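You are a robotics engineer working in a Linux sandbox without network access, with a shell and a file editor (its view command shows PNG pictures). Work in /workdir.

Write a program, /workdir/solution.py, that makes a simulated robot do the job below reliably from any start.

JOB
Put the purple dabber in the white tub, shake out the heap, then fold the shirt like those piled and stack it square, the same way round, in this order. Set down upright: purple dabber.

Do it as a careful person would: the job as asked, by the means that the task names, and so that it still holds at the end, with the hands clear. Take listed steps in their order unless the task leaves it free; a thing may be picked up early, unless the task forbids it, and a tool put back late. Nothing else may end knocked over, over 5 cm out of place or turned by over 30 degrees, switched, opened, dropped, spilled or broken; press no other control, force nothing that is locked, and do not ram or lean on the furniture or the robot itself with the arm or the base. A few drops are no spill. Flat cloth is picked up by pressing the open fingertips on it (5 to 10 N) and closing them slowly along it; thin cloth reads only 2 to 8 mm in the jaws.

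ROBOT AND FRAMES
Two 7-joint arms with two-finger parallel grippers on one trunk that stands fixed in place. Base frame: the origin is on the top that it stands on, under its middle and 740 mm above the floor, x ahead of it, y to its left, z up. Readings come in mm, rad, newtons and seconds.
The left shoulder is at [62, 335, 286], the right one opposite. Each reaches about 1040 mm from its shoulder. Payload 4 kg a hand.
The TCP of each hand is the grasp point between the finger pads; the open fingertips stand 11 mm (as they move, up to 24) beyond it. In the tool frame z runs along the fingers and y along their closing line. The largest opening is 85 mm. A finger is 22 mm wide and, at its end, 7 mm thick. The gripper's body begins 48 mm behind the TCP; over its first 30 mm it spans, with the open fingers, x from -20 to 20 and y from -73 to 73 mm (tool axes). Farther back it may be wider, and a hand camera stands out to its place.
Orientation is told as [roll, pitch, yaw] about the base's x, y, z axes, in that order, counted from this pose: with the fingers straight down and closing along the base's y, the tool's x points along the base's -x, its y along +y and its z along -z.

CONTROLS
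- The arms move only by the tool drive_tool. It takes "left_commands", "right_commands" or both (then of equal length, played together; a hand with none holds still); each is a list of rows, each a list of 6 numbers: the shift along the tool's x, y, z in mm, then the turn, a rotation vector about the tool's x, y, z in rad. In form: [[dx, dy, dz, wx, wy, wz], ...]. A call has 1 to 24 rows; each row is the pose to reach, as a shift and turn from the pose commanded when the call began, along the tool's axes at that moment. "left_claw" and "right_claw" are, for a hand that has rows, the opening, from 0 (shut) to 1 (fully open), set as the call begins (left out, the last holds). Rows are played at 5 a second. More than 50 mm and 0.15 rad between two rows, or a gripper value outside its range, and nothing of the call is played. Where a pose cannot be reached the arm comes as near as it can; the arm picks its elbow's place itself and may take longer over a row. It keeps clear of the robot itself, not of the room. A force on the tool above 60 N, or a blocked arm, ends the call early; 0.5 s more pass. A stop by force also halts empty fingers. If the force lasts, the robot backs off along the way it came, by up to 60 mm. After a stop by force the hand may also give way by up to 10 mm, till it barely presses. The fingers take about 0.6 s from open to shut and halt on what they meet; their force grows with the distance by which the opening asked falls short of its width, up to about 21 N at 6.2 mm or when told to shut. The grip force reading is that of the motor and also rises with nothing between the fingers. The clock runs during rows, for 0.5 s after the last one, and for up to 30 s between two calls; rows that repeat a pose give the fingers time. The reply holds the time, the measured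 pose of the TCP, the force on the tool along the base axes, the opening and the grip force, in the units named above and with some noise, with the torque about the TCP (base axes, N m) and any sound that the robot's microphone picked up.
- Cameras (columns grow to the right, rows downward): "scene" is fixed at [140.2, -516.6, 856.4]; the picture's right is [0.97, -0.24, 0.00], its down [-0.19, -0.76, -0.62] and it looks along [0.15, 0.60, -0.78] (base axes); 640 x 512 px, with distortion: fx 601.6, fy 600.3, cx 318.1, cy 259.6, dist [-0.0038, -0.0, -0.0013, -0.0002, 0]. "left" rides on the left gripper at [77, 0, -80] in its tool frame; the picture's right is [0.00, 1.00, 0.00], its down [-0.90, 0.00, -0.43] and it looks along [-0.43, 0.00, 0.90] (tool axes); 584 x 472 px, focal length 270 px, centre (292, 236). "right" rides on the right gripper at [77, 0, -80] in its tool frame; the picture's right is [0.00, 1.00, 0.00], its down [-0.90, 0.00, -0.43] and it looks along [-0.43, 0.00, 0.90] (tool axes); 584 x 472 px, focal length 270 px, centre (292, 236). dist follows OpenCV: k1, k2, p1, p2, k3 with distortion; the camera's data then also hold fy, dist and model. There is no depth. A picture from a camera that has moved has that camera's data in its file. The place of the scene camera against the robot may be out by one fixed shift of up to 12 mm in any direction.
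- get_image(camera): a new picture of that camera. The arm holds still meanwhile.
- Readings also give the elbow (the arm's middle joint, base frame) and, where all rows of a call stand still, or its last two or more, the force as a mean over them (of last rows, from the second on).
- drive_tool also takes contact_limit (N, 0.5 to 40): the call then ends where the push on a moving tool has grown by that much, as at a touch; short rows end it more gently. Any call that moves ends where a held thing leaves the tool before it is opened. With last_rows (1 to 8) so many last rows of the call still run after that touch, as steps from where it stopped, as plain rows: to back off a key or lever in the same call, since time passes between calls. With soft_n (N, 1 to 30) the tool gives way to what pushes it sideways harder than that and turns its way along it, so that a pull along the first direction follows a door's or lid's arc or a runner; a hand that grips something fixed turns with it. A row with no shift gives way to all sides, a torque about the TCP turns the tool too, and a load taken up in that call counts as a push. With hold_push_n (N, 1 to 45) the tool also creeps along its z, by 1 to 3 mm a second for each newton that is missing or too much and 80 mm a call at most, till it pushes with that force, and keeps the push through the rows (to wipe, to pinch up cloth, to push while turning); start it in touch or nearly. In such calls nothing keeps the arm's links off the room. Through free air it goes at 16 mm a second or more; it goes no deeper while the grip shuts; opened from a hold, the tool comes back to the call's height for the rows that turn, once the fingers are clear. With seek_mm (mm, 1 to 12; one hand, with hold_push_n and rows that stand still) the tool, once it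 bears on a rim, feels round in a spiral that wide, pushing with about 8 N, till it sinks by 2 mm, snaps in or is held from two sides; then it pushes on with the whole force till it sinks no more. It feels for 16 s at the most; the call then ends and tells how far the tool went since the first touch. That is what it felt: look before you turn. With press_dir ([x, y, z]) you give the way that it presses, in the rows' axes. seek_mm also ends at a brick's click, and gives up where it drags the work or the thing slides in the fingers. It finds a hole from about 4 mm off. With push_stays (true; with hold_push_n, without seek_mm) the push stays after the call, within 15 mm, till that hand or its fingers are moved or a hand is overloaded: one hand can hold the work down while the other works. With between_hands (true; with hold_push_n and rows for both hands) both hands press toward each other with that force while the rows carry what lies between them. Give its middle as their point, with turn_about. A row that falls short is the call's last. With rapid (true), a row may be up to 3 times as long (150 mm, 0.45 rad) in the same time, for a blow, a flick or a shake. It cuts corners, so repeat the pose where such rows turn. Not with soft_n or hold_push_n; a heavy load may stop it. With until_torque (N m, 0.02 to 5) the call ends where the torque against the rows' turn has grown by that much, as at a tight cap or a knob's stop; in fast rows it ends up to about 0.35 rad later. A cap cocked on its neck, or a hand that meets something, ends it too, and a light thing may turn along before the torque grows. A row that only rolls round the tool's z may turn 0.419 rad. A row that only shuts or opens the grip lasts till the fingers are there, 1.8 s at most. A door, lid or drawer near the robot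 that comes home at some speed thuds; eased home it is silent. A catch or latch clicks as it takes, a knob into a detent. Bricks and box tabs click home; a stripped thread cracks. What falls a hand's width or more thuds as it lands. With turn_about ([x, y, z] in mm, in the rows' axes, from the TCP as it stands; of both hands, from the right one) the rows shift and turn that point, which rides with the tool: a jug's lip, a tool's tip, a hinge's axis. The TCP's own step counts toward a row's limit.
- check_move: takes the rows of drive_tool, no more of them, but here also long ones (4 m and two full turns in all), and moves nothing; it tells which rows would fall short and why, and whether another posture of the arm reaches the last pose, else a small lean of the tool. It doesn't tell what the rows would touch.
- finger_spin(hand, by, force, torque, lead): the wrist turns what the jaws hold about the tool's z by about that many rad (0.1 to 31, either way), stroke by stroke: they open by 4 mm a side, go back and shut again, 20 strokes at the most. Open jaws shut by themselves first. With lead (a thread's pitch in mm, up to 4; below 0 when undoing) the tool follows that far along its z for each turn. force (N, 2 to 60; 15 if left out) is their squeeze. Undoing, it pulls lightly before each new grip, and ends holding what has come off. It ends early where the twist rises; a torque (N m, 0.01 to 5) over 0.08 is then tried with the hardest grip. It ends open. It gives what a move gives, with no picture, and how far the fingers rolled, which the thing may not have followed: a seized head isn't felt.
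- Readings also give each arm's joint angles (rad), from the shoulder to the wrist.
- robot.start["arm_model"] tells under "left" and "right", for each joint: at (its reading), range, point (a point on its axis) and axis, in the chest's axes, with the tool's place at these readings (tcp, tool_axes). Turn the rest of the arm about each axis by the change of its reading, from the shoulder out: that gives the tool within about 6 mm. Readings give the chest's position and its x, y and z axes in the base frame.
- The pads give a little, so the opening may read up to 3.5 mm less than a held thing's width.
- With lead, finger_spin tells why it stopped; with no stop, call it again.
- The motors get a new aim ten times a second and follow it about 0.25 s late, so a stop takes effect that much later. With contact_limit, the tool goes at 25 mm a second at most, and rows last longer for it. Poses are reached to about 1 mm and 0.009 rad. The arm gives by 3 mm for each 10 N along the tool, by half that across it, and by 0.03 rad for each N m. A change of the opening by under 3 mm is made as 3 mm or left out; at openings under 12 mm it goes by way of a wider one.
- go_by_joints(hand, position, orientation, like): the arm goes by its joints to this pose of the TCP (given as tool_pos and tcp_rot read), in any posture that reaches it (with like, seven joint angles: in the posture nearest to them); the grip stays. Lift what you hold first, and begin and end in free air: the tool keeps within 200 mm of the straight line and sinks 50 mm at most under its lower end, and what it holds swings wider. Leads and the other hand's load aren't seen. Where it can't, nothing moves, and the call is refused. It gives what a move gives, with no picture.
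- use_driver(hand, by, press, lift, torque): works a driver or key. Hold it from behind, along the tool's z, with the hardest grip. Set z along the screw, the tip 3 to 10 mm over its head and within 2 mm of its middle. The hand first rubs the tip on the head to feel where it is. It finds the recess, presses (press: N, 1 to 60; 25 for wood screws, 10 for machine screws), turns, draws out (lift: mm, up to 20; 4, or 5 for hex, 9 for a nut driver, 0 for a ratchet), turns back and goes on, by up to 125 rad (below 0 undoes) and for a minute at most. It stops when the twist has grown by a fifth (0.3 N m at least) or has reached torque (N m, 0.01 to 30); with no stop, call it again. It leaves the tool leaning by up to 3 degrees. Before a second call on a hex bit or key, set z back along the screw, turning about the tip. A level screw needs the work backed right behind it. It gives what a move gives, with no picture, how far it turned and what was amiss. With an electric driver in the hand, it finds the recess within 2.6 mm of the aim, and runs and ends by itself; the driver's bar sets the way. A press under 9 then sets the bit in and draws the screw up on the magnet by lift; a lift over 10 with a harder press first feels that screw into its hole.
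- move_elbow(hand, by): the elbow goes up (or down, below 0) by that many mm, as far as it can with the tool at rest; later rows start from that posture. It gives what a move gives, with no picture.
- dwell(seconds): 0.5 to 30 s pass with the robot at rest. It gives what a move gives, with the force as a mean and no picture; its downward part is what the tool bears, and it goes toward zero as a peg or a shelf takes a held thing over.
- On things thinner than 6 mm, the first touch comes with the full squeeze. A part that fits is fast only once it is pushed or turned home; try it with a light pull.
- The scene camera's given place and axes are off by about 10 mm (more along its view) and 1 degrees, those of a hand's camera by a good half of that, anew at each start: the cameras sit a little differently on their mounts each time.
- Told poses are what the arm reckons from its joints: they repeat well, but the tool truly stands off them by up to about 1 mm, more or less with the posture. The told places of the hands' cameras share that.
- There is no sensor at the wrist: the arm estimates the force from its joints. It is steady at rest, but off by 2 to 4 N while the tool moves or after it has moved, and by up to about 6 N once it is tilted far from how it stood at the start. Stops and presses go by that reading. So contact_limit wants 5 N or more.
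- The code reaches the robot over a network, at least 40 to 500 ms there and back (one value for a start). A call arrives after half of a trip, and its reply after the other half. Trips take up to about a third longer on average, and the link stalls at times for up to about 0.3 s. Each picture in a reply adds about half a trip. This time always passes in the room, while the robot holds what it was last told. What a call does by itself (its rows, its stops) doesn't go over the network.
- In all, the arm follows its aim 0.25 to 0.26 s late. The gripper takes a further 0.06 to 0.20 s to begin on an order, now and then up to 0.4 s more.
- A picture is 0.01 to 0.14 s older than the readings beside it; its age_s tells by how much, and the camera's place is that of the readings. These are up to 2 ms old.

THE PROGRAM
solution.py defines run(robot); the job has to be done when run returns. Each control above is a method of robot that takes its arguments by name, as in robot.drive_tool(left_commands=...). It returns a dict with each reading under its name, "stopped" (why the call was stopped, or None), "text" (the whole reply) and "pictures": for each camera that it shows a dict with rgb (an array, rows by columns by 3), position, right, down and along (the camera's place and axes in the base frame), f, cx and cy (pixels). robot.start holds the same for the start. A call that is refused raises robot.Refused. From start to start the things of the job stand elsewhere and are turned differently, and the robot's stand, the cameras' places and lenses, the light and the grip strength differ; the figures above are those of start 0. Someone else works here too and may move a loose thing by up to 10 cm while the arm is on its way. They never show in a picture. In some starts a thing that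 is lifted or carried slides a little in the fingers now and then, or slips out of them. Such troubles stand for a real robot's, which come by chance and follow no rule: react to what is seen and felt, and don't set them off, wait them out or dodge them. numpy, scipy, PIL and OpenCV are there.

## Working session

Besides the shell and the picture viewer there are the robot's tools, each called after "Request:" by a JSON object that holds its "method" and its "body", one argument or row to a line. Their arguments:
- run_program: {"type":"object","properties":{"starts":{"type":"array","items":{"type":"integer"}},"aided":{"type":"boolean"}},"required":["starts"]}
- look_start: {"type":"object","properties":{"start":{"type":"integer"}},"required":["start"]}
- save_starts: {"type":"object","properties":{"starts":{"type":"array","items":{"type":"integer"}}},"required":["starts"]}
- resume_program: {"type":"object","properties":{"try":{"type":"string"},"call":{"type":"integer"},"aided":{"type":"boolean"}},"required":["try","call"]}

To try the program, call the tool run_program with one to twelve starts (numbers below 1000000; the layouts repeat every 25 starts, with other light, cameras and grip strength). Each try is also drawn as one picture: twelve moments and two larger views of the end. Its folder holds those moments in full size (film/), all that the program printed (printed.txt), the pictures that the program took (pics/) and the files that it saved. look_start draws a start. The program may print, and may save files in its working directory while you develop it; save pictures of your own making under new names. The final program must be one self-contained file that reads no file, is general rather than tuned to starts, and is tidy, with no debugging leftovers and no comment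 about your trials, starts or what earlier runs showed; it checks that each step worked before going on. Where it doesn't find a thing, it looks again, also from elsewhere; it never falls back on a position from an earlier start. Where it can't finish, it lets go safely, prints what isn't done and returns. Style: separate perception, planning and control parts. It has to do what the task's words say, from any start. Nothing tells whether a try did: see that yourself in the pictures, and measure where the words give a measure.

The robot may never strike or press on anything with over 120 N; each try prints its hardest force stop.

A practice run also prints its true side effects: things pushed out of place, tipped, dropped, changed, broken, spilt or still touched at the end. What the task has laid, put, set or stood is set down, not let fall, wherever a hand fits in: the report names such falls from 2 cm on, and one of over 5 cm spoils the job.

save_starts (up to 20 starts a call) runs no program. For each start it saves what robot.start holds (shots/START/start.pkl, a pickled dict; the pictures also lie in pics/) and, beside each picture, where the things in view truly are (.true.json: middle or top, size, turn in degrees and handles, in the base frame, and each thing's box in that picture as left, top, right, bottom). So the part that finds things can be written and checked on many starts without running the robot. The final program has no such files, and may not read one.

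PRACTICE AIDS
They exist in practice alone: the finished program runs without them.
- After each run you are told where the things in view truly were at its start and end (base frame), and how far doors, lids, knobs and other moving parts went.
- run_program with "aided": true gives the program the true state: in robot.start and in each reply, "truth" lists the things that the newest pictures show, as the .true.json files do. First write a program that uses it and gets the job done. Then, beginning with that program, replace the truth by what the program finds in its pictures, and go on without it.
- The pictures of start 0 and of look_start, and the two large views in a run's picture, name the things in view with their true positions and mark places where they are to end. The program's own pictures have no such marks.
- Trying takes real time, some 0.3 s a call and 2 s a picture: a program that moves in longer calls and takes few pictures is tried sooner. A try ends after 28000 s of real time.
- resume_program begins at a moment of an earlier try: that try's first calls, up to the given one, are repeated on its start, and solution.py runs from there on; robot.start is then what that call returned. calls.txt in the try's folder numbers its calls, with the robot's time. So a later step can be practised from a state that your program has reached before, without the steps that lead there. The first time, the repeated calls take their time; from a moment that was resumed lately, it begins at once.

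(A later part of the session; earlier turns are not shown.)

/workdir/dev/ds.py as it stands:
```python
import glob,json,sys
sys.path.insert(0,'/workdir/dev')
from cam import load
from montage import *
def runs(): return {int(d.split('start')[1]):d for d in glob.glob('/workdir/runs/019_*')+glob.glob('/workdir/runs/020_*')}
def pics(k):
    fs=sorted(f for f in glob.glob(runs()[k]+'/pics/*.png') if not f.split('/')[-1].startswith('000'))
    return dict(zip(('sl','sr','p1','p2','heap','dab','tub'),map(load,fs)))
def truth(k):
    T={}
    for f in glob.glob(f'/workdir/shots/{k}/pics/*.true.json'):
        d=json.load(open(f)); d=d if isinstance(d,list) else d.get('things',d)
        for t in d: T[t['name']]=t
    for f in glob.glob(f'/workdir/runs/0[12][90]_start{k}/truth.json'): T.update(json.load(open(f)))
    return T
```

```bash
    for turn, swing, lean in itertools.product(range(-540, 541, 180), range(-180, 181, 30), (0,) if cramped else (0, 44, 55)):
        heading, tip = dabber.lying + turn, np.radians(lean)
        place = dabber.place + (KNOB_HEIGHT - DABBER_HEIGHT / 2 - 11 * np.sin(tip)) * unit(dabber.lying)
        z = 2 + FINGER_WIDTH / 2 * np.sin(tip)
        takes.append(pose(place, z + TUB_FLOOR * in_tub, heading, lean * unit(dabber.lying)))
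        z, after = (KNOB_HEIGHT - 11 * np.sin(tip), lean - 90 - LYING_DROOP) if lean else (z, 0)
        puts.append(pose(goal, z, heading + swing, after * unit(dabber.lying + swing)))
        costs.append(0 if lean else 12)
    return best_transfer(now, np.array(takes), np.array(puts), np.array(costs), scene)


def plan_low_way(transfer, blocks):
    """Poses from taking to just over the place of setting down, no higher than the things in the way call for."""
    way = blend([transfer.take, transfer.put], vec(30, 30, 30, 15, 8, 8))
    way = np.vstack([transfer.take, way])
    tops = np.max([np.where(block.distance(way) < 32, block.top, 0) for block in blocks], 0)
    tipped = length(transfer.take[4:] - transfer.put[4:]) > 60
    way[:, 2] += ndimage.maximum_filter1d(tops, 3) + (35 if tipped else 10)
    return way


# The shirt

HANG_HEIGHT, SLEEVE_SPAN, HEM_INSET = 500.0, 455.0, 20.0
HEM_SPAN = HEM_WIDTH - 2 * HEM_INSET + 3
FOLD_LINE, PACKET_TOP = 90.0, 20.0
# Outlines that must lie on the free table, from the hem toward the collar.
SHORT_LAY = [(a, t) for a in np.linspace(25, 325, 9) for t in (-175, -90, 0, 90, 175)]
FLAT_LAY = ([(a, t) for a in np.linspace(0, 400, 11) for t in (-160, -80, 0, 80, 160)]
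            + [(a, t) for a in (260, 320, 380) for t in (-200, 200)] + [(435, t) for t in (-70, 0, 70)])
ACROSS_THE_FRONT = [side + turn for side in (-90, 90) for turn in range(-30, 31, 10)]


@dataclass
class Pinch:
    """A place on the cloth and the direction in which the jaws close on it."""
    place: np.ndarray
    jaws: float


def bar(middle, z, facing, span, lean=0.0):
    """Two hands that hold an edge of cloth between them, as [x, y, z, facing, span, lean].

    The facing is across the edge. The lean tips the bodies of both hands that way.
    """
    return vec(middle[0], middle[1], z, facing, span, lean)


def bar_between(port, starboard):
    """The bar between two pinches, with the first on the left of its facing."""
    line = port.place - starboard.place
    return bar((port.place + starboard.place) / 2, 0, bearing(line) - 90, length(line))


@dataclass
class Hold:
    """Whether the left hand is on the left of a bar's facing (1) or on its right (-1), and how the hands are turned."""
    side: int
    turns: np.ndarray

    def line(self, facing):
        """The direction from the right hand to the left one; it is never that of crossed arms, -90."""
        return 90 + wrap(facing + 90 * self.side - 90)

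    def stations(self, bars):
        """Stations along a row of bars, from the first one on."""
        bars = np.array(bars)
        bars[:, 3] = self.line(bars[:, 3])
        bars = np.vstack([bars[:1], *([blend(bars, vec(70, 70, 90, 20, 120, 20))] if len(bars) > 1 else [])])
        return np.array([[pose((x, y) + end * span / 2 * unit(line), z, line + turn, lean * unit(line - 90 * self.side))
                          for end, turn in zip((1, -1), self.turns)] for x, y, z, line, span, lean in bars])


def plan_hold(now, port, starboard, bars, scene):
    """The best way for the two hands to take two pinches and follow the bars: hold, first station and cost."""
    bars = [bar_between(port, starboard), *bars]
    options = []
    for side in (1, -1):
        line = Hold(side, np.zeros(2)).line(bars[0][3])
        first = vec(*[wrap(pinch.jaws + 90 - line) for pinch in (port, starboard)[::side]])
        for extra in itertools.product((-360, -180, 0, 180), repeat=2):
            hold = Hold(side, first + extra)
            wish = np.array([hold.stations([b])[0] for b in bars])
            rolls = np.abs([Posture(hand, wish[:, k]).roll for k, hand in enumerate(HANDS)])
            crossed = (wish[:, 1, 1] - wish[:, 0, 1]).max() > 150
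            if rolls[:, 0].max() < WRIST_ROLL + 15 and rolls.max() < WRIST_ROLL + 70 and not crossed:
                give = np.array([PINCHING] + [CARRYING] * (len(bars) - 1))[:, None]
                stations, cost = settle(wish, give, scene, chained=False)
                options.append((hold, stations[0], cost + 0.3 * turning_cost(wish[0], now)))
    return min(options, key=lambda option: option[2], default=(None, None, np.inf))


def plan_carry(now, hold, bars, scene):
    """Stations from the present one, which is at the first bar, along the other bars."""
    wish = hold.stations(bars)
    wish[..., 3:] += (now - wish[0])[:, 3:] * (0.7 ** np.arange(len(wish)))[:, None, None]
    give = np.tile(CARRYING, (len(wish), 2, 1))
    give[0] = FIXED
    return settle(wish, give, scene)[0][1:]


def standing_on(station, z, opening):
    """The station at which the lowest edges of the fingertips, at this opening, are at a given height."""
    station = np.array(station)
    lean = np.radians(station[:, 4:])
    across = np.abs((lean * unit(station[:, 3]).T).sum(-1))
    drawn_in = finger_reach(0.0) - finger_reach(opening)
    station[:, :2] -= drawn_in * lean
    station[:, 2] = z + FINGER_WIDTH / 2 * np.sin(across) - drawn_in * np.cos(length(lean))
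    return station


def free_room(places, scene):
    """How far places on the table are from where cloth may not lie."""
    return np.minimum.reduce([scene.tub.distance(places) - 15, scene.tray.distance(places) + 12,
                              10 - scene.table.distance(places), length(places) - 70, places[..., 0] - 30,
                              *[length(places - SHOULDER[hand][:2]) - 70 for hand in HANDS]])


def free_places(scene, footprint, headings, worked, count):
    """Frames at which a footprint lies clear of everything and the worked places are in easy reach, with their costs."""
    places = grid((-200, 900), (-1300, 1300), 10)
    room = free_room(places, scene)
    origins = grid((50, 620), (-700, 701), 10).reshape(-1, 2)
    options = []
    for heading in headings:
        axes = Frame(vec(0, 0), heading).axes
        covered = (origins[:, None] + np.array(footprint) @ axes - places[0, 0]) / 10
        clear = ndimage.map_coordinates(room, [covered[..., 0], covered[..., 1]], order=1, mode="nearest").min(1)
        hands = origins[:, None] + np.array(worked) @ axes
        far = np.maximum(*[length(hands - SHOULDER[hand][:2]) for hand in HANDS])
        cost = (np.maximum(0, 35 - clear) / 7) ** 2 + ((np.maximum(0, far - 560) / 70) ** 2).sum(1)
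        cost += ((np.maximum(0, 230 - hands[..., 0]) / 60) ** 2).sum(1)
        options.append((cost.min(), Frame(origins[cost.argmin()], heading)))
    return sorted(options, key=lambda option: option[0])[:count]


@dataclass
class Hang:
    """How to take the shirt, the bars up to where it hangs, and where it is to be laid."""
    cost: float
    hold: Hold
    station: np.ndarray
    way: list
    place: Frame


def corner_pinches(corners):
    return [Pinch(corner.place - 13 * unit(corner.outward), corner.outward + 90) for corner in corners]


def hem_pinches(frame, width):
    """Pinches on both corners of the hem, such that their bar faces away from the shirt."""
    return [Pinch(frame.world((0.85 * HEM_INSET, side * (width / 2 - 0.85 * HEM_INSET))), frame.heading - 45 * side)
            for side in (-1, 1)]


def short_lay(place, span):
    """Bars that hang a shirt by two corners over a place and lay its lower part out behind them."""
    narrow = min(span, 300)
    return [bar(place.world((a, 0)), z, place.heading, width, lean) for a, z, width, lean in (
        (20, HANG_HEIGHT - 20, span, 0), (20, 365, span, 0), (110, 250, span, 0), (235, 140, (span + narrow) / 2, 0),
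        (285, 55, narrow, 10))]


def plan_corner_hang(now, pinches, scene):
    """Take the shirt by two corners and lay it toward the facing of their bar."""
    start = bar_between(*pinches)
    headings = 15 * np.round(start[3] / 15) + np.arange(-90, 91, 15)
    options = []
    for cost, place in free_places(scene, SHORT_LAY, headings, [(60, 0), (285, 0)], 7):
        lay = short_lay(place, max(start[4], 380))
        way = [start, bar(start[:2], 130, start[3], start[4] + 20),
               bar((2 * start[:2] + lay[0][:2]) / 3, HANG_HEIGHT - 40, start[3], max(start[4], 300)), lay[0]]
        hold, station, effort = plan_hold(now, *pinches, way[2:] + lay[-2:], scene)
        effort += plan_hold(now, *hem_pinches(Frame(place.world((60, 0)), place.heading), HEM_WIDTH), [], scene)[2]
        options.append(Hang(cost + effort / 3, hold, station, way, place))
    return min(options, key=lambda option: option.cost)


def flat_lay(place, span=HEM_SPAN):
    """Bars that hang a shirt by its hem and lay it out flat from the collar on."""
    return [bar(place.world((a, 0)), z, place.heading + 180, span, lean) for a, z, lean in (
        (412, HANG_HEIGHT + 20, 0), (412, 420, 0), (272, 235, 0), (142, 105, 15), (22, 25, 30))]


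def plan_hem_hang(now, pinches, scene):
    """Take the shirt by its hem and lay it across the robot's front, where the hands can turn it to suit the pile."""
    start = bar_between(*pinches)
    span = min(start[4], HEM_SPAN)
    options = []
    for cost, place in free_places(scene, FLAT_LAY, ACROSS_THE_FRONT, [(20, 0), (200, 0), (410, 0)], 8):
        lay = flat_lay(place, span)
        way = [start, bar(start[:2] - 30 * unit(start[3]), 60, start[3], span),
               bar(start[:2] - 170 * unit(start[3]), HANG_HEIGHT, start[3], span), lay[0]]
        hold, station, effort = plan_hold(now, *pinches, way[2:] + lay[-1:], scene)
        later = half_line_pinches(place, 200, (-FOLD_LINE, FOLD_LINE))
        lift, stack = stack_bars(bar_between(*later), scene.pile)
        effort += plan_hold(now, *later, lift[-1:] + stack[-1:], scene)[2]
        options.append(Hang(cost + effort / 3, hold, station, way, place))
    return min(options, key=lambda option: option.cost)


def plan_put_down(now, hand, scene):
    """Stations at which one hand lifts the shirt clear and draws it out on the free table."""
    k = HANDS.index(hand)
    options = []
    for cost, place in free_places(scene, FLAT_LAY, ACROSS_THE_FRONT, [(20, 0), (410, 0)], 4):
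        way = [now[k], lifted(now[k], HANG_HEIGHT + 60)]
        for along, z in ((400, HANG_HEIGHT + 60), (400, 480), (30, 30)):
            spot = place.world((along, 0))
            way.append(pose(spot, z, bearing(spot - SHOULDER[hand][:2])))
        wish = np.array([now, *[alone(hand, row, now, row) for row in way[1:]]])
        wish = np.concatenate([now[None], blend(wish, vec(70, 70, 90, 25, 15, 15))])
        give = np.tile(TRAVELLING, (len(wish), 2, 1))
        give[0] = FIXED
        stations, effort = settle(wish, give, scene)
        options.append((cost + effort / 10, stations[1:], place))
    return min(options, key=lambda option: option[0])[1:]


def fold_line_pinches(frame, outline, side):
    """Pinches at both ends of a fold line, such that their bar faces the side that is to go under."""
    pinches = [Pinch(frame.world((outline.ends(frame, [side * across])[end][0] + inset, side * across)), frame.heading + 90)
               for end, across, inset in ((0, FOLD_LINE + 1, 24), (1, FOLD_LINE - 5, -22))]
    return pinches[::side]


def fold_under_bars(start):
    """Bars that peel a fold line up, till the side and its sleeve hang free, and lay it back with them underneath."""
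    middle, facing, span = start[:2], start[3], start[4] + 3
    return [bar(middle + out * unit(facing), z, facing, span, lean) for out, z, lean in (
        (-10, 25, 0), (-163, 175, 0), (-110, 115, 5), (-30, 45, 20), (10, 14, 25))]


def half_line_pinches(strip, along, sides):
    return [Pinch(strip.world((along, across)), strip.heading) for across in (sides[0] + 18, sides[1] - 18)]


def stack_bars(start, pile):
    """Bars that lift a strip at its half line, so that it hangs folded, and bars that lay it on the pile."""
    middle, facing, span, size = start[:2], start[3], start[4] + 2, pile.size[0]
    lift = [bar(middle - back * unit(facing), z, facing, span)
            for back, z in ((10, 25), (size - 30, size - 15), (size - 30, pile.top + size + 35))]
    lay = [bar(pile.frame.world((size / 2 - 5 - back, 0)), pile.top + z, pile.frame.heading, span, lean) for back, z, lean in (
        (size + 5, size + 35, 0), (size + 5, size - 5, 0), (120, 125, 12), (40, 50, 28), (0, PACKET_TOP, 30))]
    return lift, lay
E
cat > src/d_act.py <<'E'


# ----------------------------------------------------------------------------
# Control
# ----------------------------------------------------------------------------

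class Interrupted(Exception):
    """A move did not go as planned; the step has to be looked at again."""


class Rig:
    """The two arms and their cameras."""

    def __init__(self, robot, scene):
        self.robot, self.scene, self.readings = robot, scene, robot.start
        self.now = self.measured()
        self.openings = np.full(2, FULL_OPENING)
        self.shifts = {}

    def measured(self):
        frames = [(vec(*self.readings[hand + "_tool_pos"]),
                   Rotation.from_euler("xyz", self.readings[hand + "_tcp_rot"]).as_matrix() @ TOOL_AT_ZERO) for hand in HANDS]
        return np.array([pose_of(hand, *frame) for hand, frame in zip(HANDS, frames)])

    def widths(self):
        return vec(*[self.readings[hand + "_grip_width"] for hand in HANDS])

    def holding(self):
        return (self.openings == 0) & (self.widths() > 0.6)

    def swing_to(self, hand, goal):
        """Bring one arm by its joints to a pose, with the elbow up."""
        posture = Posture(hand, goal)
        self.readings = self.robot.go_by_joints(
            hand=hand, position=posture.tcp.tolist(), like=posture.joints(),
            orientation=Rotation.from_matrix(posture.axes @ TOOL_AT_ZERO).as_euler("xyz").tolist())
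        self.now = self.measured()

    def raise_elbows(self):
        """Bring elbows that have strayed back to where the plans take them to be."""
        for hand, row in zip(HANDS, self.now):
            astray = Posture(hand, row).elbow - self.readings[hand + "_elbow"]
            if length(astray) > 70:
                self.readings = self.robot.move_elbow(hand=hand, by=float(max(astray[2], 0) + 10))

    def rows_to(self, stations, step):
        """Stations at the spacing of the robot's rows."""
        rows, stations = [], np.concatenate([self.now[None], stations])
        for a, b in zip(stations[:-1], stations[1:]):
            turn = np.radians(np.abs(b[:, 3] - a[:, 3]) + length(b[:, 4:] - a[:, 4:]))
            count = max(1, np.ceil(length(b[:, :3] - a[:, :3]).max() / step), np.ceil(turn.max() / 0.135))
            rows += list(np.linspace(a, b, int(count) + 1)[1:])
        return np.array(rows)

    def drive(self, stations, opening=None, step=45.0, **options):
        """Move both hands through stations. With a contact limit, returns whether they met something."""
        rows = self.rows_to(stations, step)
        if opening is not None:
            self.openings = np.broadcast_to(opening, 2).astype(float)
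            options.update({hand + "_claw": float(width / FULL_OPENING) for hand, width in zip(HANDS, self.openings)})
        for part in np.array_split(rows, (len(rows) + 23) // 24):
            (places, axes), (place, frame) = tool_frames(part), tool_frames(self.now)
            for k, hand in enumerate(HANDS):
                turns = Rotation.from_matrix(frame[k].T @ axes[:, k]).as_rotvec()
                options[hand + "_commands"] = np.c_[(places[:, k] - place[k]) @ frame[k], turns].tolist()
            self.readings = self.robot.drive_tool(**options)
            self.now, stopped = part[-1], self.readings["stopped"]
            short = "out of reach" in self.readings["text"] or length(self.measured()[:, :3] - self.now[:, :3]).max() > 15
            if stopped or short:
                self.now = self.measured()
                if stopped and "contact_limit" in options and "left the tool" not in stopped:
                    return True
                self.scene.caution = min(self.scene.caution + 12 * ("other arm" in self.readings["text"]), 36)
                raise Interrupted(stopped or "an arm fell short of its pose")
        return False

    def set_jaws(self, opening):
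        self.drive([self.now], opening)

    def travel(self, goal, opening=None):
        """Move the empty hands to a station; where they are held up, plan the rest of the way anew."""
        for tries_left in (2, 1, 0):
            way = plan_travel(self.now, goal, self.scene)
            try:
                for part in np.array_split(way, (len(way) + 5) // 6):
                    self.drive(part, opening)
                    self.raise_elbows()
                return
            except Interrupted:
                if not tries_left:
                    raise
                self.raise_elbows()

    def picture(self, hand):
        picture = self.robot.get_image(camera=hand)["pictures"][hand]
        if self.shifts.get(hand) is None and self.widths()[HANDS.index(hand)] > FULL_OPENING - 1:
            self.shifts[hand] = camera_shift(picture)
        other = 1 - HANDS.index(hand)
        parts = [*map(column, HANDS), (MAST_SPHERES[:, :3], MAST_SPHERES[:, 3]), Posture(HANDS[other], self.now[other]).spheres()]
        return View(picture, np.zeros(3) if self.shifts.get(hand) is None else self.shifts[hand], parts)

    def look(self, target, z, distance, headings):
        """A view of a place from above, with empty hands."""
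        hand, station = plan_look(self.now, target, z, distance, headings, self.scene)
        self.travel(station, FULL_OPENING)
        return self.picture(hand)

    def pinch(self, station, opening, z):
        """Press the open fingertips of both hands on the cloth and shut them."""
        if station is None:
            raise Interrupted("the hands cannot take the shirt there")
        self.travel(standing_on(station, z + 90, opening), opening)
        for deeper in (0, 1.5):
            self.drive([standing_on(station, z + height, opening) for height in (15, -deeper)], opening)
            self.set_jaws(0)
            if self.holding().all():
                return
            self.set_jaws(opening)
        raise Interrupted("a pinch took no cloth")

    def carry(self, hold, bars, **options):
        """Move the pinched cloth along bars."""
        met = self.drive(plan_carry(self.now, hold, bars, self.scene), **options)
        if not self.holding().all():
            raise Interrupted("the cloth slipped out of a hand")
        return met

    def let_go(self, opening):
        self.set_jaws(np.maximum(opening, self.openings))
        self.drive([lifted(self.now, np.minimum(self.now[:, 2] + 70, TRAVEL_HEIGHT + 40))])
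E
cat > src/e_job.py <<'E'


class Job:
    """The steps of the job; each looks before it acts and checks what came of it."""

    def __init__(self, robot):
        self.scene = Scene()
        self.rig = Rig(robot, self.scene)
        self.dabber = self.shirt = None

    # Finding things

    def locate(self, name, find, guess, z, distance, headings=range(-180, 180, 30)):
        """Look at a thing from above: where it should be, and failing that all over the table."""
        search = [vec(340, y) for y in (0, -560, 560, -250, 250)]
        aim, sightings = guess, 0
        while aim is not None or search:
            if aim is None:
                thing = find(self.rig.look(search.pop(0), 0, 560, (0,)))
            else:
                thing = find(self.rig.look(aim, z, distance, headings))
                sightings += thing is not None
                if thing and (sightings > 2 or not thing.cut and length(thing.place - aim) < distance / 4):
                    return thing
                distance = min(distance * 1.15, 620) if thing and thing.cut else distance
            aim = thing and thing.place
        raise Unfinished(f"the {name} was not found")

    def survey(self):
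        for hand, y in zip(HANDS, (300, -300)):
            self.rig.swing_to(hand, pose((400, y), 396, 0))
        views = [self.rig.picture(hand) for hand in HANDS]
        self.scene.table = find_table(views)

        def first(name, find, z, distance):
            seen = sorted(filter(None, map(find, views)), key=lambda thing: thing.cut)
            return seen[0] if seen else self.locate(name, find, None, z, distance)

        self.scene.pile = first("pile", find_pile, PILE_HEIGHT, 380)
        self.shirt = first("shirt", lambda view: find_shirt(view, 20), 0, 420)
        self.scene.tub = first("tub", find_tub, TUB_HEIGHT, 300)
        self.dabber = first("purple dabber", find_dabber, 25, 260)
        if self.scene.pile.cut:
            self.see_pile()

    def see_tub(self):
        """Look at the tub and return the view."""
        scene, views = self.scene, []

        def find(view):
            views.append(view)
            return find_tub(view, scene.tub.place) or find_tub(view)

        scene.tub = self.locate("tub", find, scene.tub.place, TUB_HEIGHT, 280)
        scene.other_dabber = find_in_tub(views[-1], scene.tub)
        return views[-1]

    def see_pile(self):
        self.scene.pile = self.locate("pile", find_pile, self.scene.pile.place, PILE_HEIGHT, 360)

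    def see_shirt(self, guess, heading, z, distance):
        headings = [wrap(heading + turn) for turn in (0, 90, 180, 270)]
        self.shirt = self.locate("shirt", lambda view: find_shirt(view, z), guess, z, distance, headings)

    # The dabber

    def put_dabber_in_tub(self):
        scene, free_spot = self.scene, self.dabber.place
        for _ in range(8):
            try:
                seen = find_dabber(self.see_tub())
                if seen and seen.lying is None and scene.tub.distance(seen.place) < 3 - DABBER_WIDTH / 2:
                    return
                self.dabber = self.locate("purple dabber", find_dabber, (seen or self.dabber).place, 25, 240)
                if self.dabber.lying is None:
                    self.move_dabber(plan_into_tub(self.rig.now, self.dabber, scene))
                else:
                    self.move_dabber(plan_righting(self.rig.now, self.dabber, free_spot, scene))
            except Interrupted as trouble:
                log('trouble', trouble)
                self.rig.let_go(50)
        raise Unfinished("the purple dabber does not stand in the tub")

    def move_dabber(self, transfer):
        rig, hand, k = self.rig, transfer.hand, HANDS.index(transfer.hand)
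        jaws = np.arange(2) == k

        def stations(*poses):
            return [alone(hand, row, rig.now, row) for row in poses]

        def set_down(goal):
            for limit in (6, 12):
                if rig.now[k, 2] > goal[2] + 2:
                    rig.drive(stations(goal - pose((0, 0), 2, 0)), step=4, contact_limit=limit)
            self.dabber = Dabber(goal[:2])
            rig.let_go(np.where(jaws, 44, FULL_OPENING))

        # It may have been moved while the hand came, so the hand goes down only when it is still right below.
        rig.travel(*stations(lifted(transfer.take, DABBER_HEIGHT + 20)), FULL_OPENING)
        seen = find_dabber(rig.picture(hand))
        if seen is None or length(seen.place - self.dabber.place) > 8:
            self.dabber = seen or self.dabber
            raise Interrupted("the dabber is not under the hand")
        transfer.take[:2] += seen.place - self.dabber.place
        rig.set_jaws(np.where(jaws, 60 if self.dabber.lying is None else 46, FULL_OPENING))
        rig.drive(stations(transfer.take), step=6, contact_limit=12)
        rig.set_jaws(np.where(jaws, 0, FULL_OPENING))
        if not 12 < rig.widths()[k] < DABBER_WIDTH + 4:
            raise Interrupted("the dabber is not in the jaws")
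        way = plan_low_way(transfer, [*self.scene.blocks, self.shirt.block(HEAP_HEIGHT)])
        try:
            rig.drive(stations(*way), step=30)
        finally:
            self.dabber = Dabber(rig.now[k, :2])
        if self.scene.tub.distance(transfer.put) < 0 and not shows_tub(rig.picture(hand), self.scene.tub):
            rig.drive(stations(*lifted(way[::-1], way[-1, 2] + 8)), step=30)
            set_down(transfer.take)
        else:
            set_down(transfer.put)

    # The shirt

    def stretch_and_shake(self, hang, span):
        """Draw the hands apart till the cloth is taut, up to a given span, and shake it. Returns the span."""
        rig, start = self.rig, hang.way[-1]
        rig.carry(hang.hold, hang.way)
        if span > start[4] + 3:
            taut = rig.carry(hang.hold, [start, bar(start[:2], start[2], start[3], span)], contact_limit=7)
            span = length(rig.now[0, :2] - rig.now[1, :2]) - 8 * taut
        rig.raise_elbows()
        bars = [bar(start[:2], start[2] - dip, start[3], span) for dip in (0, 0, 90)]
        high, low = plan_carry(rig.now, hang.hold, bars, self.scene)[[0, -1]]
        rig.drive([low, high, low, high, high], step=140, rapid=True)
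        return span

    def hang_by_corners(self, corners):
        """Lift the shirt by two corners, shake it and lay its lower part out. Returns the heading of the lay."""
        rig = self.rig
        hang = plan_corner_hang(rig.now, corner_pinches(corners), self.scene)
        rig.pinch(hang.station, 42, 0)
        span = self.stretch_and_shake(hang, max(SLEEVE_SPAN, hang.way[-1][4]))
        rig.carry(hang.hold, short_lay(hang.place, span - 6))
        rig.let_go(42)
        self.see_shirt(hang.place.world((180, 0)), hang.place.heading, 3, 500)
        return hang.place.heading

    def hang_by_hem(self, corners):
        """Lift the shirt by its hem, shake it and lay it flat. Returns the heading from its hem to its collar."""
        rig = self.rig
        hang = plan_hem_hang(rig.now, hem_pinches(hem_frame(*corners), length(corners[0].place - corners[1].place)), self.scene)
        rig.pinch(hang.station, 36, 0)
        rig.carry(hang.hold, flat_lay(hang.place, self.stretch_and_shake(hang, HEM_SPAN)))
        rig.let_go(42)
        self.see_shirt(hang.place.world((210, 0)), hang.place.heading, 3, 560)
        return hang.place.heading

    def put_down(self):
        """After a mishap, get the shirt out of the hands and onto the free table, and look at it."""
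        rig, place = self.rig, self.shirt.place
        if rig.holding().any() and rig.now[:, 2].max() > 50:
            k = int(np.argmax(rig.widths() * rig.holding()))
            rig.set_jaws(np.where(np.arange(2) == k, 0, 42))
            way, lay = plan_put_down(rig.now, HANDS[k], self.scene)
            try:
                rig.drive(way)
                place = lay.world((230, 0))
            except Interrupted:
                place = rig.now[k, :2]
        rig.let_go(42)
        self.see_shirt(place, 0, 5, 560)

    def shake_out(self):
        """Get the shirt to lie flat with its print up; returns the frame at its hem."""
        heading, by_hem = None, False
        for _ in range(5):
            *corners, misfit = find_hem(self.shirt, heading)
            log('hem', corners, misfit, 'roof', self.shirt.roof, 'area', self.shirt.area)
            try:
                if by_hem and misfit < 14:
                    frame = align(self.shirt, hem_frame(*corners), 230)
                    report(self.shirt, frame)
                    if self.shirt.roof is not None:
                        return frame
                    heading, by_hem = self.hang_by_corners(shoulders(self.shirt, frame)), False
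                elif misfit < 22:
                    heading, by_hem = self.hang_by_hem(corners), True
                else:
                    pair = sorted(far_corners(self.shirt)[0], key=lambda corner: -corner.place[1])
                    heading, by_hem = self.hang_by_corners(pair), False
            except Interrupted as trouble:
                log('trouble', trouble)
                self.put_down()
                heading, by_hem = None, False
        raise Unfinished("the shirt does not lie flat")

    def fold_under(self, frame, side):
        """Fold one side of the shirt, the left (1) or the right (-1), under its middle."""
        rig = self.rig
        pinches = fold_line_pinches(frame, self.shirt, side)
        start = bar_between(*pinches)
        bars = fold_under_bars(start)
        hold, station, _ = plan_hold(rig.now, *pinches, bars[1::3], self.scene)
        rig.pinch(station, 36, 0)
        rig.carry(hold, [start, *bars], step=32)
        rig.let_go(40)

    def fold_sides(self, frame):
        self.fold_under(frame, 1)
        self.see_shirt(frame.world((215, -50)), frame.heading, 4, 560)
        frame = align(self.shirt, frame, 380, (0, 1), -FOLD_LINE)
        report(self.shirt, frame)
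        self.fold_under(frame, -1)
        self.see_pile()
        self.see_shirt(frame.world((215, 0)), frame.heading, 8, 540)
        frame = align(self.shirt, frame, 380)
        report(self.shirt, frame)
        return frame

    def stack(self, strip):
        rig, pile = self.rig, self.scene.pile
        along = strip.local(self.shirt.points)[:, 0].max() - pile.size[0] - 8
        pinches = half_line_pinches(strip, along, np.ravel(self.shirt.sides(strip, vec(along))))
        start = bar_between(*pinches)
        lift, lay = stack_bars(start, pile)
        hold, station, _ = plan_hold(rig.now, *pinches, lift[-1:] + lay[::2], self.scene)
        rig.pinch(station, 38, 0.5)
        rig.carry(hold, [start, *lift, lay[0]], step=38)
        peek(self)
        rig.carry(hold, lay, step=30)
        rig.let_go(47)
        self.see_shirt(pile.place, pile.frame.heading, PILE_HEIGHT + 20, 420)
        report(self.shirt, Frame(pile.frame.world((pile.size[0] / 2, 0)), pile.frame.heading + 180))

    def fold_and_stack(self):
        self.see_shirt(self.shirt.place, 0, 8, 340)
        for _ in range(2):
            frame = self.shake_out()
            try:
                return self.stack(self.fold_sides(frame))
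            except Interrupted as trouble:
                log('trouble', trouble)
                self.put_down()


def run(robot):
    job = Job(robot)
    job.survey()
    log('survey', job.scene, job.dabber, job.shirt.place)
    job.put_dabber_in_tub()
    job.fold_and_stack()
E
cat >> src/b_see.py <<'E'


def shoulders(outline, frame):
    """The shoulders of a flat shirt as corners, the right one first."""
    return [Corner(frame.world((outline.ends(frame, [across])[1][0] - 8, across)), frame.heading, 120) for across in (-135, 135)]
E
python3 - <<'E'
s=open('/workdir/dev/log.py').read()
s=s.replace('''j3={rep[h+'_joint angles'][2]:.1f}"''','''e{_dev(rep, h):.0f}"''')
s=s.replace("class _Spy:",'''def _dev(rep, h):
    p = pose_of(h, vec(*rep[h + "_tool_pos"]), Rotation.from_euler("xyz", rep[h + "_tcp_rot"]).as_matrix() @ TOOL_AT_ZERO)
    _RAW.write(json.dumps([h] + [list(map(float, rep[h + k])) for k in ('_tool_pos', '_tcp_rot', '_elbow', '_joint angles')]) + '\\n'); _RAW.flush()
    return length(Posture(h, p).elbow - rep[h + '_elbow'])
_RAW = open('raw.txt', 'w')
def peek(job): job.rig.robot.get_image(camera='scene')
class _Spy:''')
s=s.replace("('plan_dabber_grip', 'plan_corner_hang', 'plan_hem_hang', 'find_dabber', 'find_tub', 'find_pile', 'camera_shift')","('plan_into_tub', 'plan_righting', 'shows_tub', 'plan_corner_hang', 'plan_hem_hang', 'find_dabber', 'find_tub', 'find_pile', 'camera_shift')")
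s=s.replace("builtins.print(traceback.format_exc()[-400:])","builtins.print(traceback.format_exc().splitlines()[-1])")
s=s.replace("' '.join(repr(r).split())[:900]","' '.join(repr(r).split()).replace('np.float64','').replace('array','')[:700]")
open('/workdir/dev/log.py','w').write(s)
s=open('/workdir/dev/fake.py').read()
s=s.replace("h+'_joint angles':[0]*7}","h+'_joint angles':[0]*7,h+'_elbow':[0,0,0]}")
s=s.replace("    def go_by_joints","    def move_elbow(s,hand,by): return s.rep()\n    def go_by_joints")
open('/workdir/dev/fake.py','w').write(s)
E
cat > dev/sim.py <<'E'
"""Plan every step for every layout from the true places, and report the worst faults along the rows."""
import sys,os; sys.path.insert(0,'/workdir/dev'); os.makedirs('/tmp/dry',exist_ok=True); os.chdir('/tmp/dry')
from fake import Fake
from ds import truth
exec(open('/workdir/solution.py').read())
print=builtins.print
FRONT={7:515,8:515,9:512,22:512,14:465}; RIGHT={7:-400,8:-400,13:-400,14:-400,22:-400,24:-400,1:-552,11:-552,12:-552,4:-900,10:-752}
NAMES=['arms','cross']+[h+n for h in 'LR' for n in('near','far','bend','roll','body','room','rear')]
def world(k):
    T=truth(k); tp=T.get('folded blue painting shirt',dict(centre=[330,380],yaw=90)); tb=T['white tub']
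    r=RIGHT.get(k,-450)
    return Scene(Block(Frame(vec(0,(r+900)/2),0),(2*FRONT.get(k,563),900-r),0),Block(Frame(vec(*tb['centre'][:2]),tb['yaw']),(115,115),40),
            Block(Frame(vec(*T['orange dabber']['centre'][:2]),0),(34,34),54),Block(Frame(vec(*tp['centre'][:2]),tp['yaw']-90),(227,189),46)),T
class Rec(Rig):
    def __init__(s,*a): super().__init__(*a); s.tag=''; s.worst={}; s.lean={}; s.shifts={h:np.zeros(3) for h in HANDS}
    def rows_to(s,st,step):
        rows=super().rows_to(st,step); f=faults(rows,s.scene); e=3*np.log(np.expm1(np.maximum(f,1e-9))).max(0)
        s.worst[s.tag]=np.maximum(s.worst.get(s.tag,-99),e); s.lean[s.tag]=max(s.lean.get(s.tag,0),length(rows[...,4:]).max()); return rows
    def picture(s,hand): return None
class Shape:
    def __init__(s,pts,roof=None): s.points=np.vstack([np.linspace(a,b,int(length(b-a))+2) for a,b in zip(pts,np.roll(pts,-1,0))]); s.roof=roof; s.place=s.points.mean(0); s.area=0; s.cut=False
    sides=Outline.sides; ends=Outline.ends; block=Outline.block
def shirt_at(frame,w=158): return Shape(frame.world([(0,-w),(425-(w-48)*.4,-w),(425,-48),(425,48),(425-(w-48)*.4,w),(0,w)]))
shows_tub=lambda *a:True
def go(k):
    scene,T=world(k); job=Job(Fake()); job.scene=scene; rig=job.rig=Rec(Fake((400,300,420),(400,-300,420)),scene)
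    c=vec(*T['yellow painting shirt']['centre'][:2]); oc=np.array(T['yellow painting shirt']['own_corners'])[:,:2]
    yaw=bearing(oc[3]-oc[2])-136.3+127.4; F=Frame(c,yaw-127.4)
    job.shirt=Shape(F.world([(100,0),(0,100),(-100,0),(0,-100)]))
    out=[]; t0=time.process_time(); last={}
    def look(place,heading,z,d): rig.tag+='_look'; last['p']=place; rig.look(place,z,d,[wrap(heading+t) for t in(0,90,180,270)])
    job.see_shirt=look
    rig.tag='dab'; D=Dabber(vec(*T['purple dabber']['centre'][:2])) if 'purple dabber' in T else None
    if D:
        job.dabber=D; globals()['find_dabber']=lambda v:D
        rig.look(scene.tub.place,40,280,range(-180,180,30)); rig.look(D.place,25,240,range(-180,180,30)); w=rig.widths; rig.widths=lambda:vec(23,23); job.move_dabber(plan_into_tub(rig.now,D,scene)); rig.widths=w
    rig.tag='heap'; look(c,0,8,340)
    rig.tag='h1'; heading=job.hang_by_corners([Corner(F.world((-74,62)),F.heading+130,90),Corner(F.world((46,-95)),F.heading-75,90)])
    F1=Frame(last['p']-120*unit(heading),heading); out.append(f'lay1 {F1.origin} {heading}')
    job.shirt=shirt_at(F1); rig.tag='h2'
    facing=job.hang_by_hem([Corner(F1.world((0,t)),0,90) for t in(152,-152)]); place=last['p']
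    F2=Frame(place-210*unit(facing),facing); out.append(f'flat {F2.origin} {facing}')
    job.shirt=shirt_at(F2)
    rig.tag='f1'; job.fold_under(F2,1); look(place,facing,4,560); rig.tag='f2'; job.fold_under(F2,-1); look(place,facing,4,540)
    job.shirt=shirt_at(F2,90); rig.tag='st'; job.stack(F2)
    print(k,*out,f't={rig.robot.t:.0f} cpu={time.process_time()-t0:.0f}','|',*[f"{t}:"+','.join(f'{NAMES[i]}{e[i]:.0f}' for i in np.flatnonzero(e>7)) for t,e in rig.worst.items() if e.max()>7],'| lean',*[f'{t}{v:.0f}' for t,v in rig.lean.items() if v>42],flush=True)
for k in map(int,sys.argv[1:]):
    try: go(k)
    except Exception: print(k,traceback.format_exc()[-500:])
E
dev/build.sh src/e_job.py && (OMP_NUM_THREADS=1 python3 dev/sim.py 0 1 2 3 4 5 6 7 8 9 10 11 > /tmp/a.txt & OMP_NUM_THREADS=1 python3 dev/sim.py 13 14 15 16 17 18 19 20 21 22 23 24 > /tmp/b.txt; wait; cat /tmp/a.txt /tmp/b.txt)
```

```text
0 irt_at(F2,90); rig.tag='st'; job.stack(F2)
                                             ~~~~~~~~~^^^^
  File "<string>", line 1326, in stack
  File "<string>", line 1362, in peek
  File "/workdir/dev/fake.py", line 25, in get_image
    return {'pictures':{camera:dict(rgb=np.zeros((472,584,3),np.uint8),position=s.p[camera],right=[1,0,0],down=[0,-1,0],along=[0,0,-1],f=270,cx=292,cy=236)}}
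                                                                                ~~~^^^^^^^^
KeyError: 'scene'

1 irt_at(F2,90); rig.tag='st'; job.stack(F2)
                                             ~~~~~~~~~^^^^
  File "<string>", line 1326, in stack
  File "<string>", line 1362, in peek
  File "/workdir/dev/fake.py", line 25, in get_image
    return {'pictures':{camera:dict(rgb=np.zeros((472,584,3),np.uint8),position=s.p[camera],right=[1,0,0],down=[0,-1,0],along=[0,0,-1],f=270,cx=292,cy=236)}}
                                                                                ~~~^^^^^^^^
KeyError: 'scene'

2 irt_at(F2,90); rig.tag='st'; job.stack(F2)
                                             ~~~~~~~~~^^^^
  File "<string>", line 1326, in stack
  File "<string>", line 1362, in peek
  File "/workdir/dev/fake.py", line 25, in get_image
    return {'pictures':{camera:dict(rgb=np.zeros((472,584,3),np.uint8),position=s.p[camera],right=[1,0,0],down=[0,-1,0],along=[0,0,-1],f=270,cx=292,cy=236)}}
                                                                                ~~~^^^^^^^^
KeyError: 'scene'

3 irt_at(F2,90); rig.tag='st'; job.stack(F2)
                                             ~~~~~~~~~^^^^
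  File "<string>", line 1326, in stack
  File "<string>", line 1362, in peek
  File "/workdir/dev/fake.py", line 25, in get_image
    return {'pictures':{camera:dict(rgb=np.zeros((472,584,3),np.uint8),position=s.p[camera],right=[1,0,0],down=[0,-1,0],along=[0,0,-1],f=270,cx=292,cy=236)}}
                                                                                ~~~^^^^^^^^
KeyError: 'scene'

4 irt_at(F2,90); rig.tag='st'; job.stack(F2)
                                             ~~~~~~~~~^^^^
  File "<string>", line 1326, in stack
  File "<string>", line 1362, in peek
  File "/workdir/dev/fake.py", line 25, in get_image
    return {'pictures':{camera:dict(rgb=np.zeros((472,584,3),np.uint8),position=s.p[camera],right=[1,0,0],down=[0,-1,0],along=[0,0,-1],f=270,cx=292,cy=236)}}
                                                                                ~~~^^^^^^^^
KeyError: 'scene'

5 irt_at(F2,90); rig.tag='st'; job.stack(F2)
                                             ~~~~~~~~~^^^^
  File "<string>", line 1326, in stack
  File "<string>", line 1362, in peek
  File "/workdir/dev/fake.py", line 25, in get_image
    return {'pictures':{camera:dict(rgb=np.zeros((472,584,3),np.uint8),position=s.p[camera],right=[1,0,0],down=[0,-1,0],along=[0,0,-1],f=270,cx=292,cy=236)}}
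                                                                                ~~~^^^^^^^^
KeyError: 'scene'

6 irt_at(F2,90); rig.tag='st'; job.stack(F2)
                                             ~~~~~~~~~^^^^
  File "<string>", line 1326, in stack
  File "<string>", line 1362, in peek
  File "/workdir/dev/fake.py", line 25, in get_image
    return {'pictures':{camera:dict(rgb=np.zeros((472,584,3),np.uint8),position=s.p[camera],right=[1,0,0],down=[0,-1,0],along=[0,0,-1],f=270,cx=292,cy=236)}}
                                                                                ~~~^^^^^^^^
KeyError: 'scene'

7 irt_at(F2,90); rig.tag='st'; job.stack(F2)
                                             ~~~~~~~~~^^^^
  File "<string>", line 1326, in stack
  File "<string>", line 1362, in peek
  File "/workdir/dev/fake.py", line 25, in get_image
    return {'pictures':{camera:dict(rgb=np.zeros((472,584,3),np.uint8),position=s.p[camera],right=[1,0,0],down=[0,-1,0],along=[0,0,-1],f=270,cx=292,cy=236)}}
                                                                                ~~~^^^^^^^^
KeyError: 'scene'

8 irt_at(F2,90); rig.tag='st'; job.stack(F2)
                                             ~~~~~~~~~^^^^
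  File "<string>", line 1326, in stack
  File "<string>", line 1362, in peek
  File "/workdir/dev/fake.py", line 25, in get_image
    return {'pictures':{camera:dict(rgb=np.zeros((472,584,3),np.uint8),position=s.p[camera],right=[1,0,0],down=[0,-1,0],along=[0,0,-1],f=270,cx=292,cy=236)}}
                                                                                ~~~^^^^^^^^
KeyError: 'scene'

9 irt_at(F2,90); rig.tag='st'; job.stack(F2)
                                             ~~~~~~~~~^^^^
  File "<string>", line 1326, in stack
  File "<string>", line 1362, in peek
  File "/workdir/dev/fake.py", line 25, in get_image
    return {'pictures':{camera:dict(rgb=np.zeros((472,584,3),np.uint8),position=s.p[camera],right=[1,0,0],down=[0,-1,0],along=[0,0,-1],f=270,cx=292,cy=236)}}
                                                                                ~~~^^^^^^^^
KeyError: 'scene'

10 irt_at(F2,90); rig.tag='st'; job.stack(F2)
                                             ~~~~~~~~~^^^^
  File "<string>", line 1326, in stack
  File "<string>", line 1362, in peek
  File "/workdir/dev/fake.py", line 25, in get_image
    return {'pictures':{camera:dict(rgb=np.zeros((472,584,3),np.uint8),position=s.p[camera],right=[1,0,0],down=[0,-1,0],along=[0,0,-1],f=270,cx=292,cy=236)}}
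                                                                                ~~~^^^^^^^^
KeyError: 'scene'

11 irt_at(F2,90); rig.tag='st'; job.stack(F2)
                                             ~~~~~~~~~^^^^
  File "<string>", line 1326, in stack
  File "<string>", line 1362, in peek
  File "/workdir/dev/fake.py", line 25, in get_image
    return {'pictures':{camera:dict(rgb=np.zeros((472,584,3),np.uint8),position=s.p[camera],right=[1,0,0],down=[0,-1,0],along=[0,0,-1],f=270,cx=292,cy=236)}}
                                                                                ~~~^^^^^^^^
KeyError: 'scene'

13 irt_at(F2,90); rig.tag='st'; job.stack(F2)
                                             ~~~~~~~~~^^^^
  File "<string>", line 1326, in stack
  File "<string>", line 1362, in peek
  File "/workdir/dev/fake.py", line 25, in get_image
    return {'pictures':{camera:dict(rgb=np.zeros((472,584,3),np.uint8),position=s.p[camera],right=[1,0,0],down=[0,-1,0],along=[0,0,-1],f=270,cx=292,cy=236)}}
                                                                                ~~~^^^^^^^^
KeyError: 'scene'

14 irt_at(F2,90); rig.tag='st'; job.stack(F2)
                                             ~~~~~~~~~^^^^
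  File "<string>", line 1326, in stack
  File "<string>", line 1362, in peek
  File "/workdir/dev/fake.py", line 25, in get_image
    return {'pictures':{camera:dict(rgb=np.zeros((472,584,3),np.uint8),position=s.p[camera],right=[1,0,0],down=[0,-1,0],along=[0,0,-1],f=270,cx=292,cy=236)}}
                                                                                ~~~^^^^^^^^
KeyError: 'scene'

15 irt_at(F2,90); rig.tag='st'; job.stack(F2)
                                             ~~~~~~~~~^^^^
  File "<string>", line 1326, in stack
  File "<string>", line 1362, in peek
  File "/workdir/dev/fake.py", line 25, in get_image
    return {'pictures':{camera:dict(rgb=np.zeros((472,584,3),np.uint8),position=s.p[camera],right=[1,0,0],down=[0,-1,0],along=[0,0,-1],f=270,cx=292,cy=236)}}
                                                                                ~~~^^^^^^^^
KeyError: 'scene'

16 irt_at(F2,90); rig.tag='st'; job.stack(F2)
                                             ~~~~~~~~~^^^^
  File "<string>", line 1326, in stack
  File "<string>", line 1362, in peek
  File "/workdir/dev/fake.py", line 25, in get_image
    return {'pictures':{camera:dict(rgb=np.zeros((472,584,3),np.uint8),position=s.p[camera],right=[1,0,0],down=[0,-1,0],along=[0,0,-1],f=270,cx=292,cy=236)}}
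                                                                                ~~~^^^^^^^^
KeyError: 'scene'

17 irt_at(F2,90); rig.tag='st'; job.stack(F2)
                                             ~~~~~~~~~^^^^
  File "<string>", line 1326, in stack
  File "<string>", line 1362, in peek
  File "/workdir/dev/fake.py", line 25, in get_image
    return {'pictures':{camera:dict(rgb=np.zeros((472,584,3),np.uint8),position=s.p[camera],right=[1,0,0],down=[0,-1,0],along=[0,0,-1],f=270,cx=292,cy=236)}}
                                                                                ~~~^^^^^^^^
KeyError: 'scene'

18 irt_at(F2,90); rig.tag='st'; job.stack(F2)
                                             ~~~~~~~~~^^^^
  File "<string>", line 1326, in stack
  File "<string>", line 1362, in peek
  File "/workdir/dev/fake.py", line 25, in get_image
    return {'pictures':{camera:dict(rgb=np.zeros((472,584,3),np.uint8),position=s.p[camera],right=[1,0,0],down=[0,-1,0],along=[0,0,-1],f=270,cx=292,cy=236)}}
                                                                                ~~~^^^^^^^^
KeyError: 'scene'

19 irt_at(F2,90); rig.tag='st'; job.stack(F2)
                                             ~~~~~~~~~^^^^
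  File "<string>", line 1326, in stack
  File "<string>", line 1362, in peek
  File "/workdir/dev/fake.py", line 25, in get_image
    return {'pictures':{camera:dict(rgb=np.zeros((472,584,3),np.uint8),position=s.p[camera],right=[1,0,0],down=[0,-1,0],along=[0,0,-1],f=270,cx=292,cy=236)}}
                                                                                ~~~^^^^^^^^
KeyError: 'scene'

20 irt_at(F2,90); rig.tag='st'; job.stack(F2)
                                             ~~~~~~~~~^^^^
  File "<string>", line 1326, in stack
  File "<string>", line 1362, in peek
  File "/workdir/dev/fake.py", line 25, in get_image
    return {'pictures':{camera:dict(rgb=np.zeros((472,584,3),np.uint8),position=s.p[camera],right=[1,0,0],down=[0,-1,0],along=[0,0,-1],f=270,cx=292,cy=236)}}
                                                                                ~~~^^^^^^^^
KeyError: 'scene'

21 irt_at(F2,90); rig.tag='st'; job.stack(F2)
                                             ~~~~~~~~~^^^^
  File "<string>", line 1326, in stack
  File "<string>", line 1362, in peek
  File "/workdir/dev/fake.py", line 25, in get_image
    return {'pictures':{camera:dict(rgb=np.zeros((472,584,3),np.uint8),position=s.p[camera],right=[1,0,0],down=[0,-1,0],along=[0,0,-1],f=270,cx=292,cy=236)}}
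                                                                                ~~~^^^^^^^^
KeyError: 'scene'

22 irt_at(F2,90); rig.tag='st'; job.stack(F2)
                                             ~~~~~~~~~^^^^
  File "<string>", line 1326, in stack
  File "<string>", line 1362, in peek
  File "/workdir/dev/fake.py", line 25, in get_image
    return {'pictures':{camera:dict(rgb=np.zeros((472,584,3),np.uint8),position=s.p[camera],right=[1,0,0],down=[0,-1,0],along=[0,0,-1],f=270,cx=292,cy=236)}}
                                                                                ~~~^^^^^^^^
KeyError: 'scene'

23 irt_at(F2,90); rig.tag='st'; job.stack(F2)
                                             ~~~~~~~~~^^^^
  File "<string>", line 1326, in stack
  File "<string>", line 1362, in peek
  File "/workdir/dev/fake.py", line 25, in get_image
    return {'pictures':{camera:dict(rgb=np.zeros((472,584,3),np.uint8),position=s.p[camera],right=[1,0,0],down=[0,-1,0],along=[0,0,-1],f=270,cx=292,cy=236)}}
                                                                                ~~~^^^^^^^^
KeyError: 'scene'

24 irt_at(F2,90); rig.tag='st'; job.stack(F2)
                                             ~~~~~~~~~^^^^
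  File "<string>", line 1326, in stack
  File "<string>", line 1362, in peek
  File "/workdir/dev/fake.py", line 25, in get_image
    return {'pictures':{camera:dict(rgb=np.zeros((472,584,3),np.uint8),position=s.p[camera],right=[1,0,0],down=[0,-1,0],along=[0,0,-1],f=270,cx=292,cy=236)}}
                                                                                ~~~^^^^^^^^
KeyError: 'scene'
```

```bash
cd /workdir && sed -i 's/^shows_tub=lambda \*a:True/shows_tub=peek=lambda *a:True/; s/print(k,traceback.format_exc()\[-500:\])/print(k,traceback.format_exc()[-300:]); break/' dev/sim.py && cat > dev/simall.sh <<'E'
cd /workdir; (OMP_NUM_THREADS=1 python3 dev/sim.py 0 1 2 3 4 5 6 7 8 9 10 11 > /tmp/a.txt & OMP_NUM_THREADS=1 python3 dev/sim.py 13 14 15 16 17 18 19 20 21 22 23 24 > /tmp/b.txt; wait; cat /tmp/a.txt /tmp/b.txt | tr -s ' ' | sed 's/\. / /g; s/\.\]/]/g; s/\.0 / /g')
E
bash dev/simall.sh
```

```text
0 lay1 [222 -10] 30 flat [270 280] -80 t=141 cpu=8 | h1:Lbend13,Lrear7 st:Rfar10 | lean
1 lay1 [ 280 -150] 90 flat [250 180] -90 t=139 cpu=6 | h2:arms9 st:Rfar10 | lean
2 lay1 [230 0] 0 flat [250 240] -80 t=140 cpu=5 | h2:arms8 st:Rfar11 | lean
3 lay1 [250 128] -60 flat [300 260] -90 t=131 cpu=6 | st:Rfar10 | lean
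4 lay1 [200 300] 0 flat [390 100] 100 t=142 cpu=6 | h1:arms22,Lbend24,Lrear14 | lean h272
5 lay1 [228 44] -15 flat [300 220] -90 t=134 cpu=6 | h2:Rbend9 st:Rfar10 | lean
6 lay1 [230 -10] 0 flat [300 230] -90 t=141 cpu=5 | h2:Rbend8 st:Rfar11 | lean
7 lay1 [280 -70] 90 flat [ 320 -130] 100 t=142 cpu=6 | | lean
8 lay1 [246 162] -75 flat [300 280] -90 t=137 cpu=6 | h2:arms10 st:Rfar8 | lean
9 lay1 [ 280 -110] 90 flat [ 330 -170] 100 t=135 cpu=5 | st:Rfar9 | lean
10 lay1 [ 208 -244] 15 flat [ 350 -450] 100 t=134 cpu=5 | h1:Lfar8 h2:arms10,Lfar8 st:Lfar7 | lean
11 lay1 [ 240 -198] 60 flat [ 280 -280] 80 t=132 cpu=5 | | lean
13 lay1 [230 198] -60 flat [ 200 -100] 70 t=148 cpu=10 | st:arms37,Rfar7 | lean
14 lay1 [270 -60] 90 flat [ 250 -170] 90 t=144 cpu=7 | h1:arms11,Lbody9 h2:arms10 st:Rfar7 | lean
15 lay1 [250 128] -60 flat [290 270] -90 t=135 cpu=5 | st:Rfar10 | lean
16 lay1 [228 84] -15 flat [220 230] -70 t=137 cpu=8 | st:arms9,Rfar9 | lean
17 lay1 [230 -10] 0 flat [310 240] -90 t=140 cpu=5 | h2:arms7 st:Rfar11 | lean
18 lay1 [ 256 -162] 75 flat [ 260 -220] 80 t=132 cpu=6 | h2:arms8 | lean
19 lay1 [ 280 -170] 90 flat [ 390 -170] 110 t=136 cpu=5 | st:Rfar8 | lean
20 lay1 [240 148] -60 flat [ 190 -170] 70 t=144 cpu=8 | st:arms15,Rfar7 | lean
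21 lay1 [276 192] -75 flat [ 190 -200] 80 t=148 cpu=6 | st:arms11,Rfar9 | lean
22 lay1 [280 -50] 90 flat [ 320 -120] 100 t=143 cpu=6 | st:Rfar9 | lean
23 lay1 [ 246 -162] 75 flat [ 390 -170] 110 t=139 cpu=5 | st:Rfar9 | lean
24 lay1 [240 148] -60 flat [270 270] -80 t=132 cpu=6 | st:Rfar10 | lean
```

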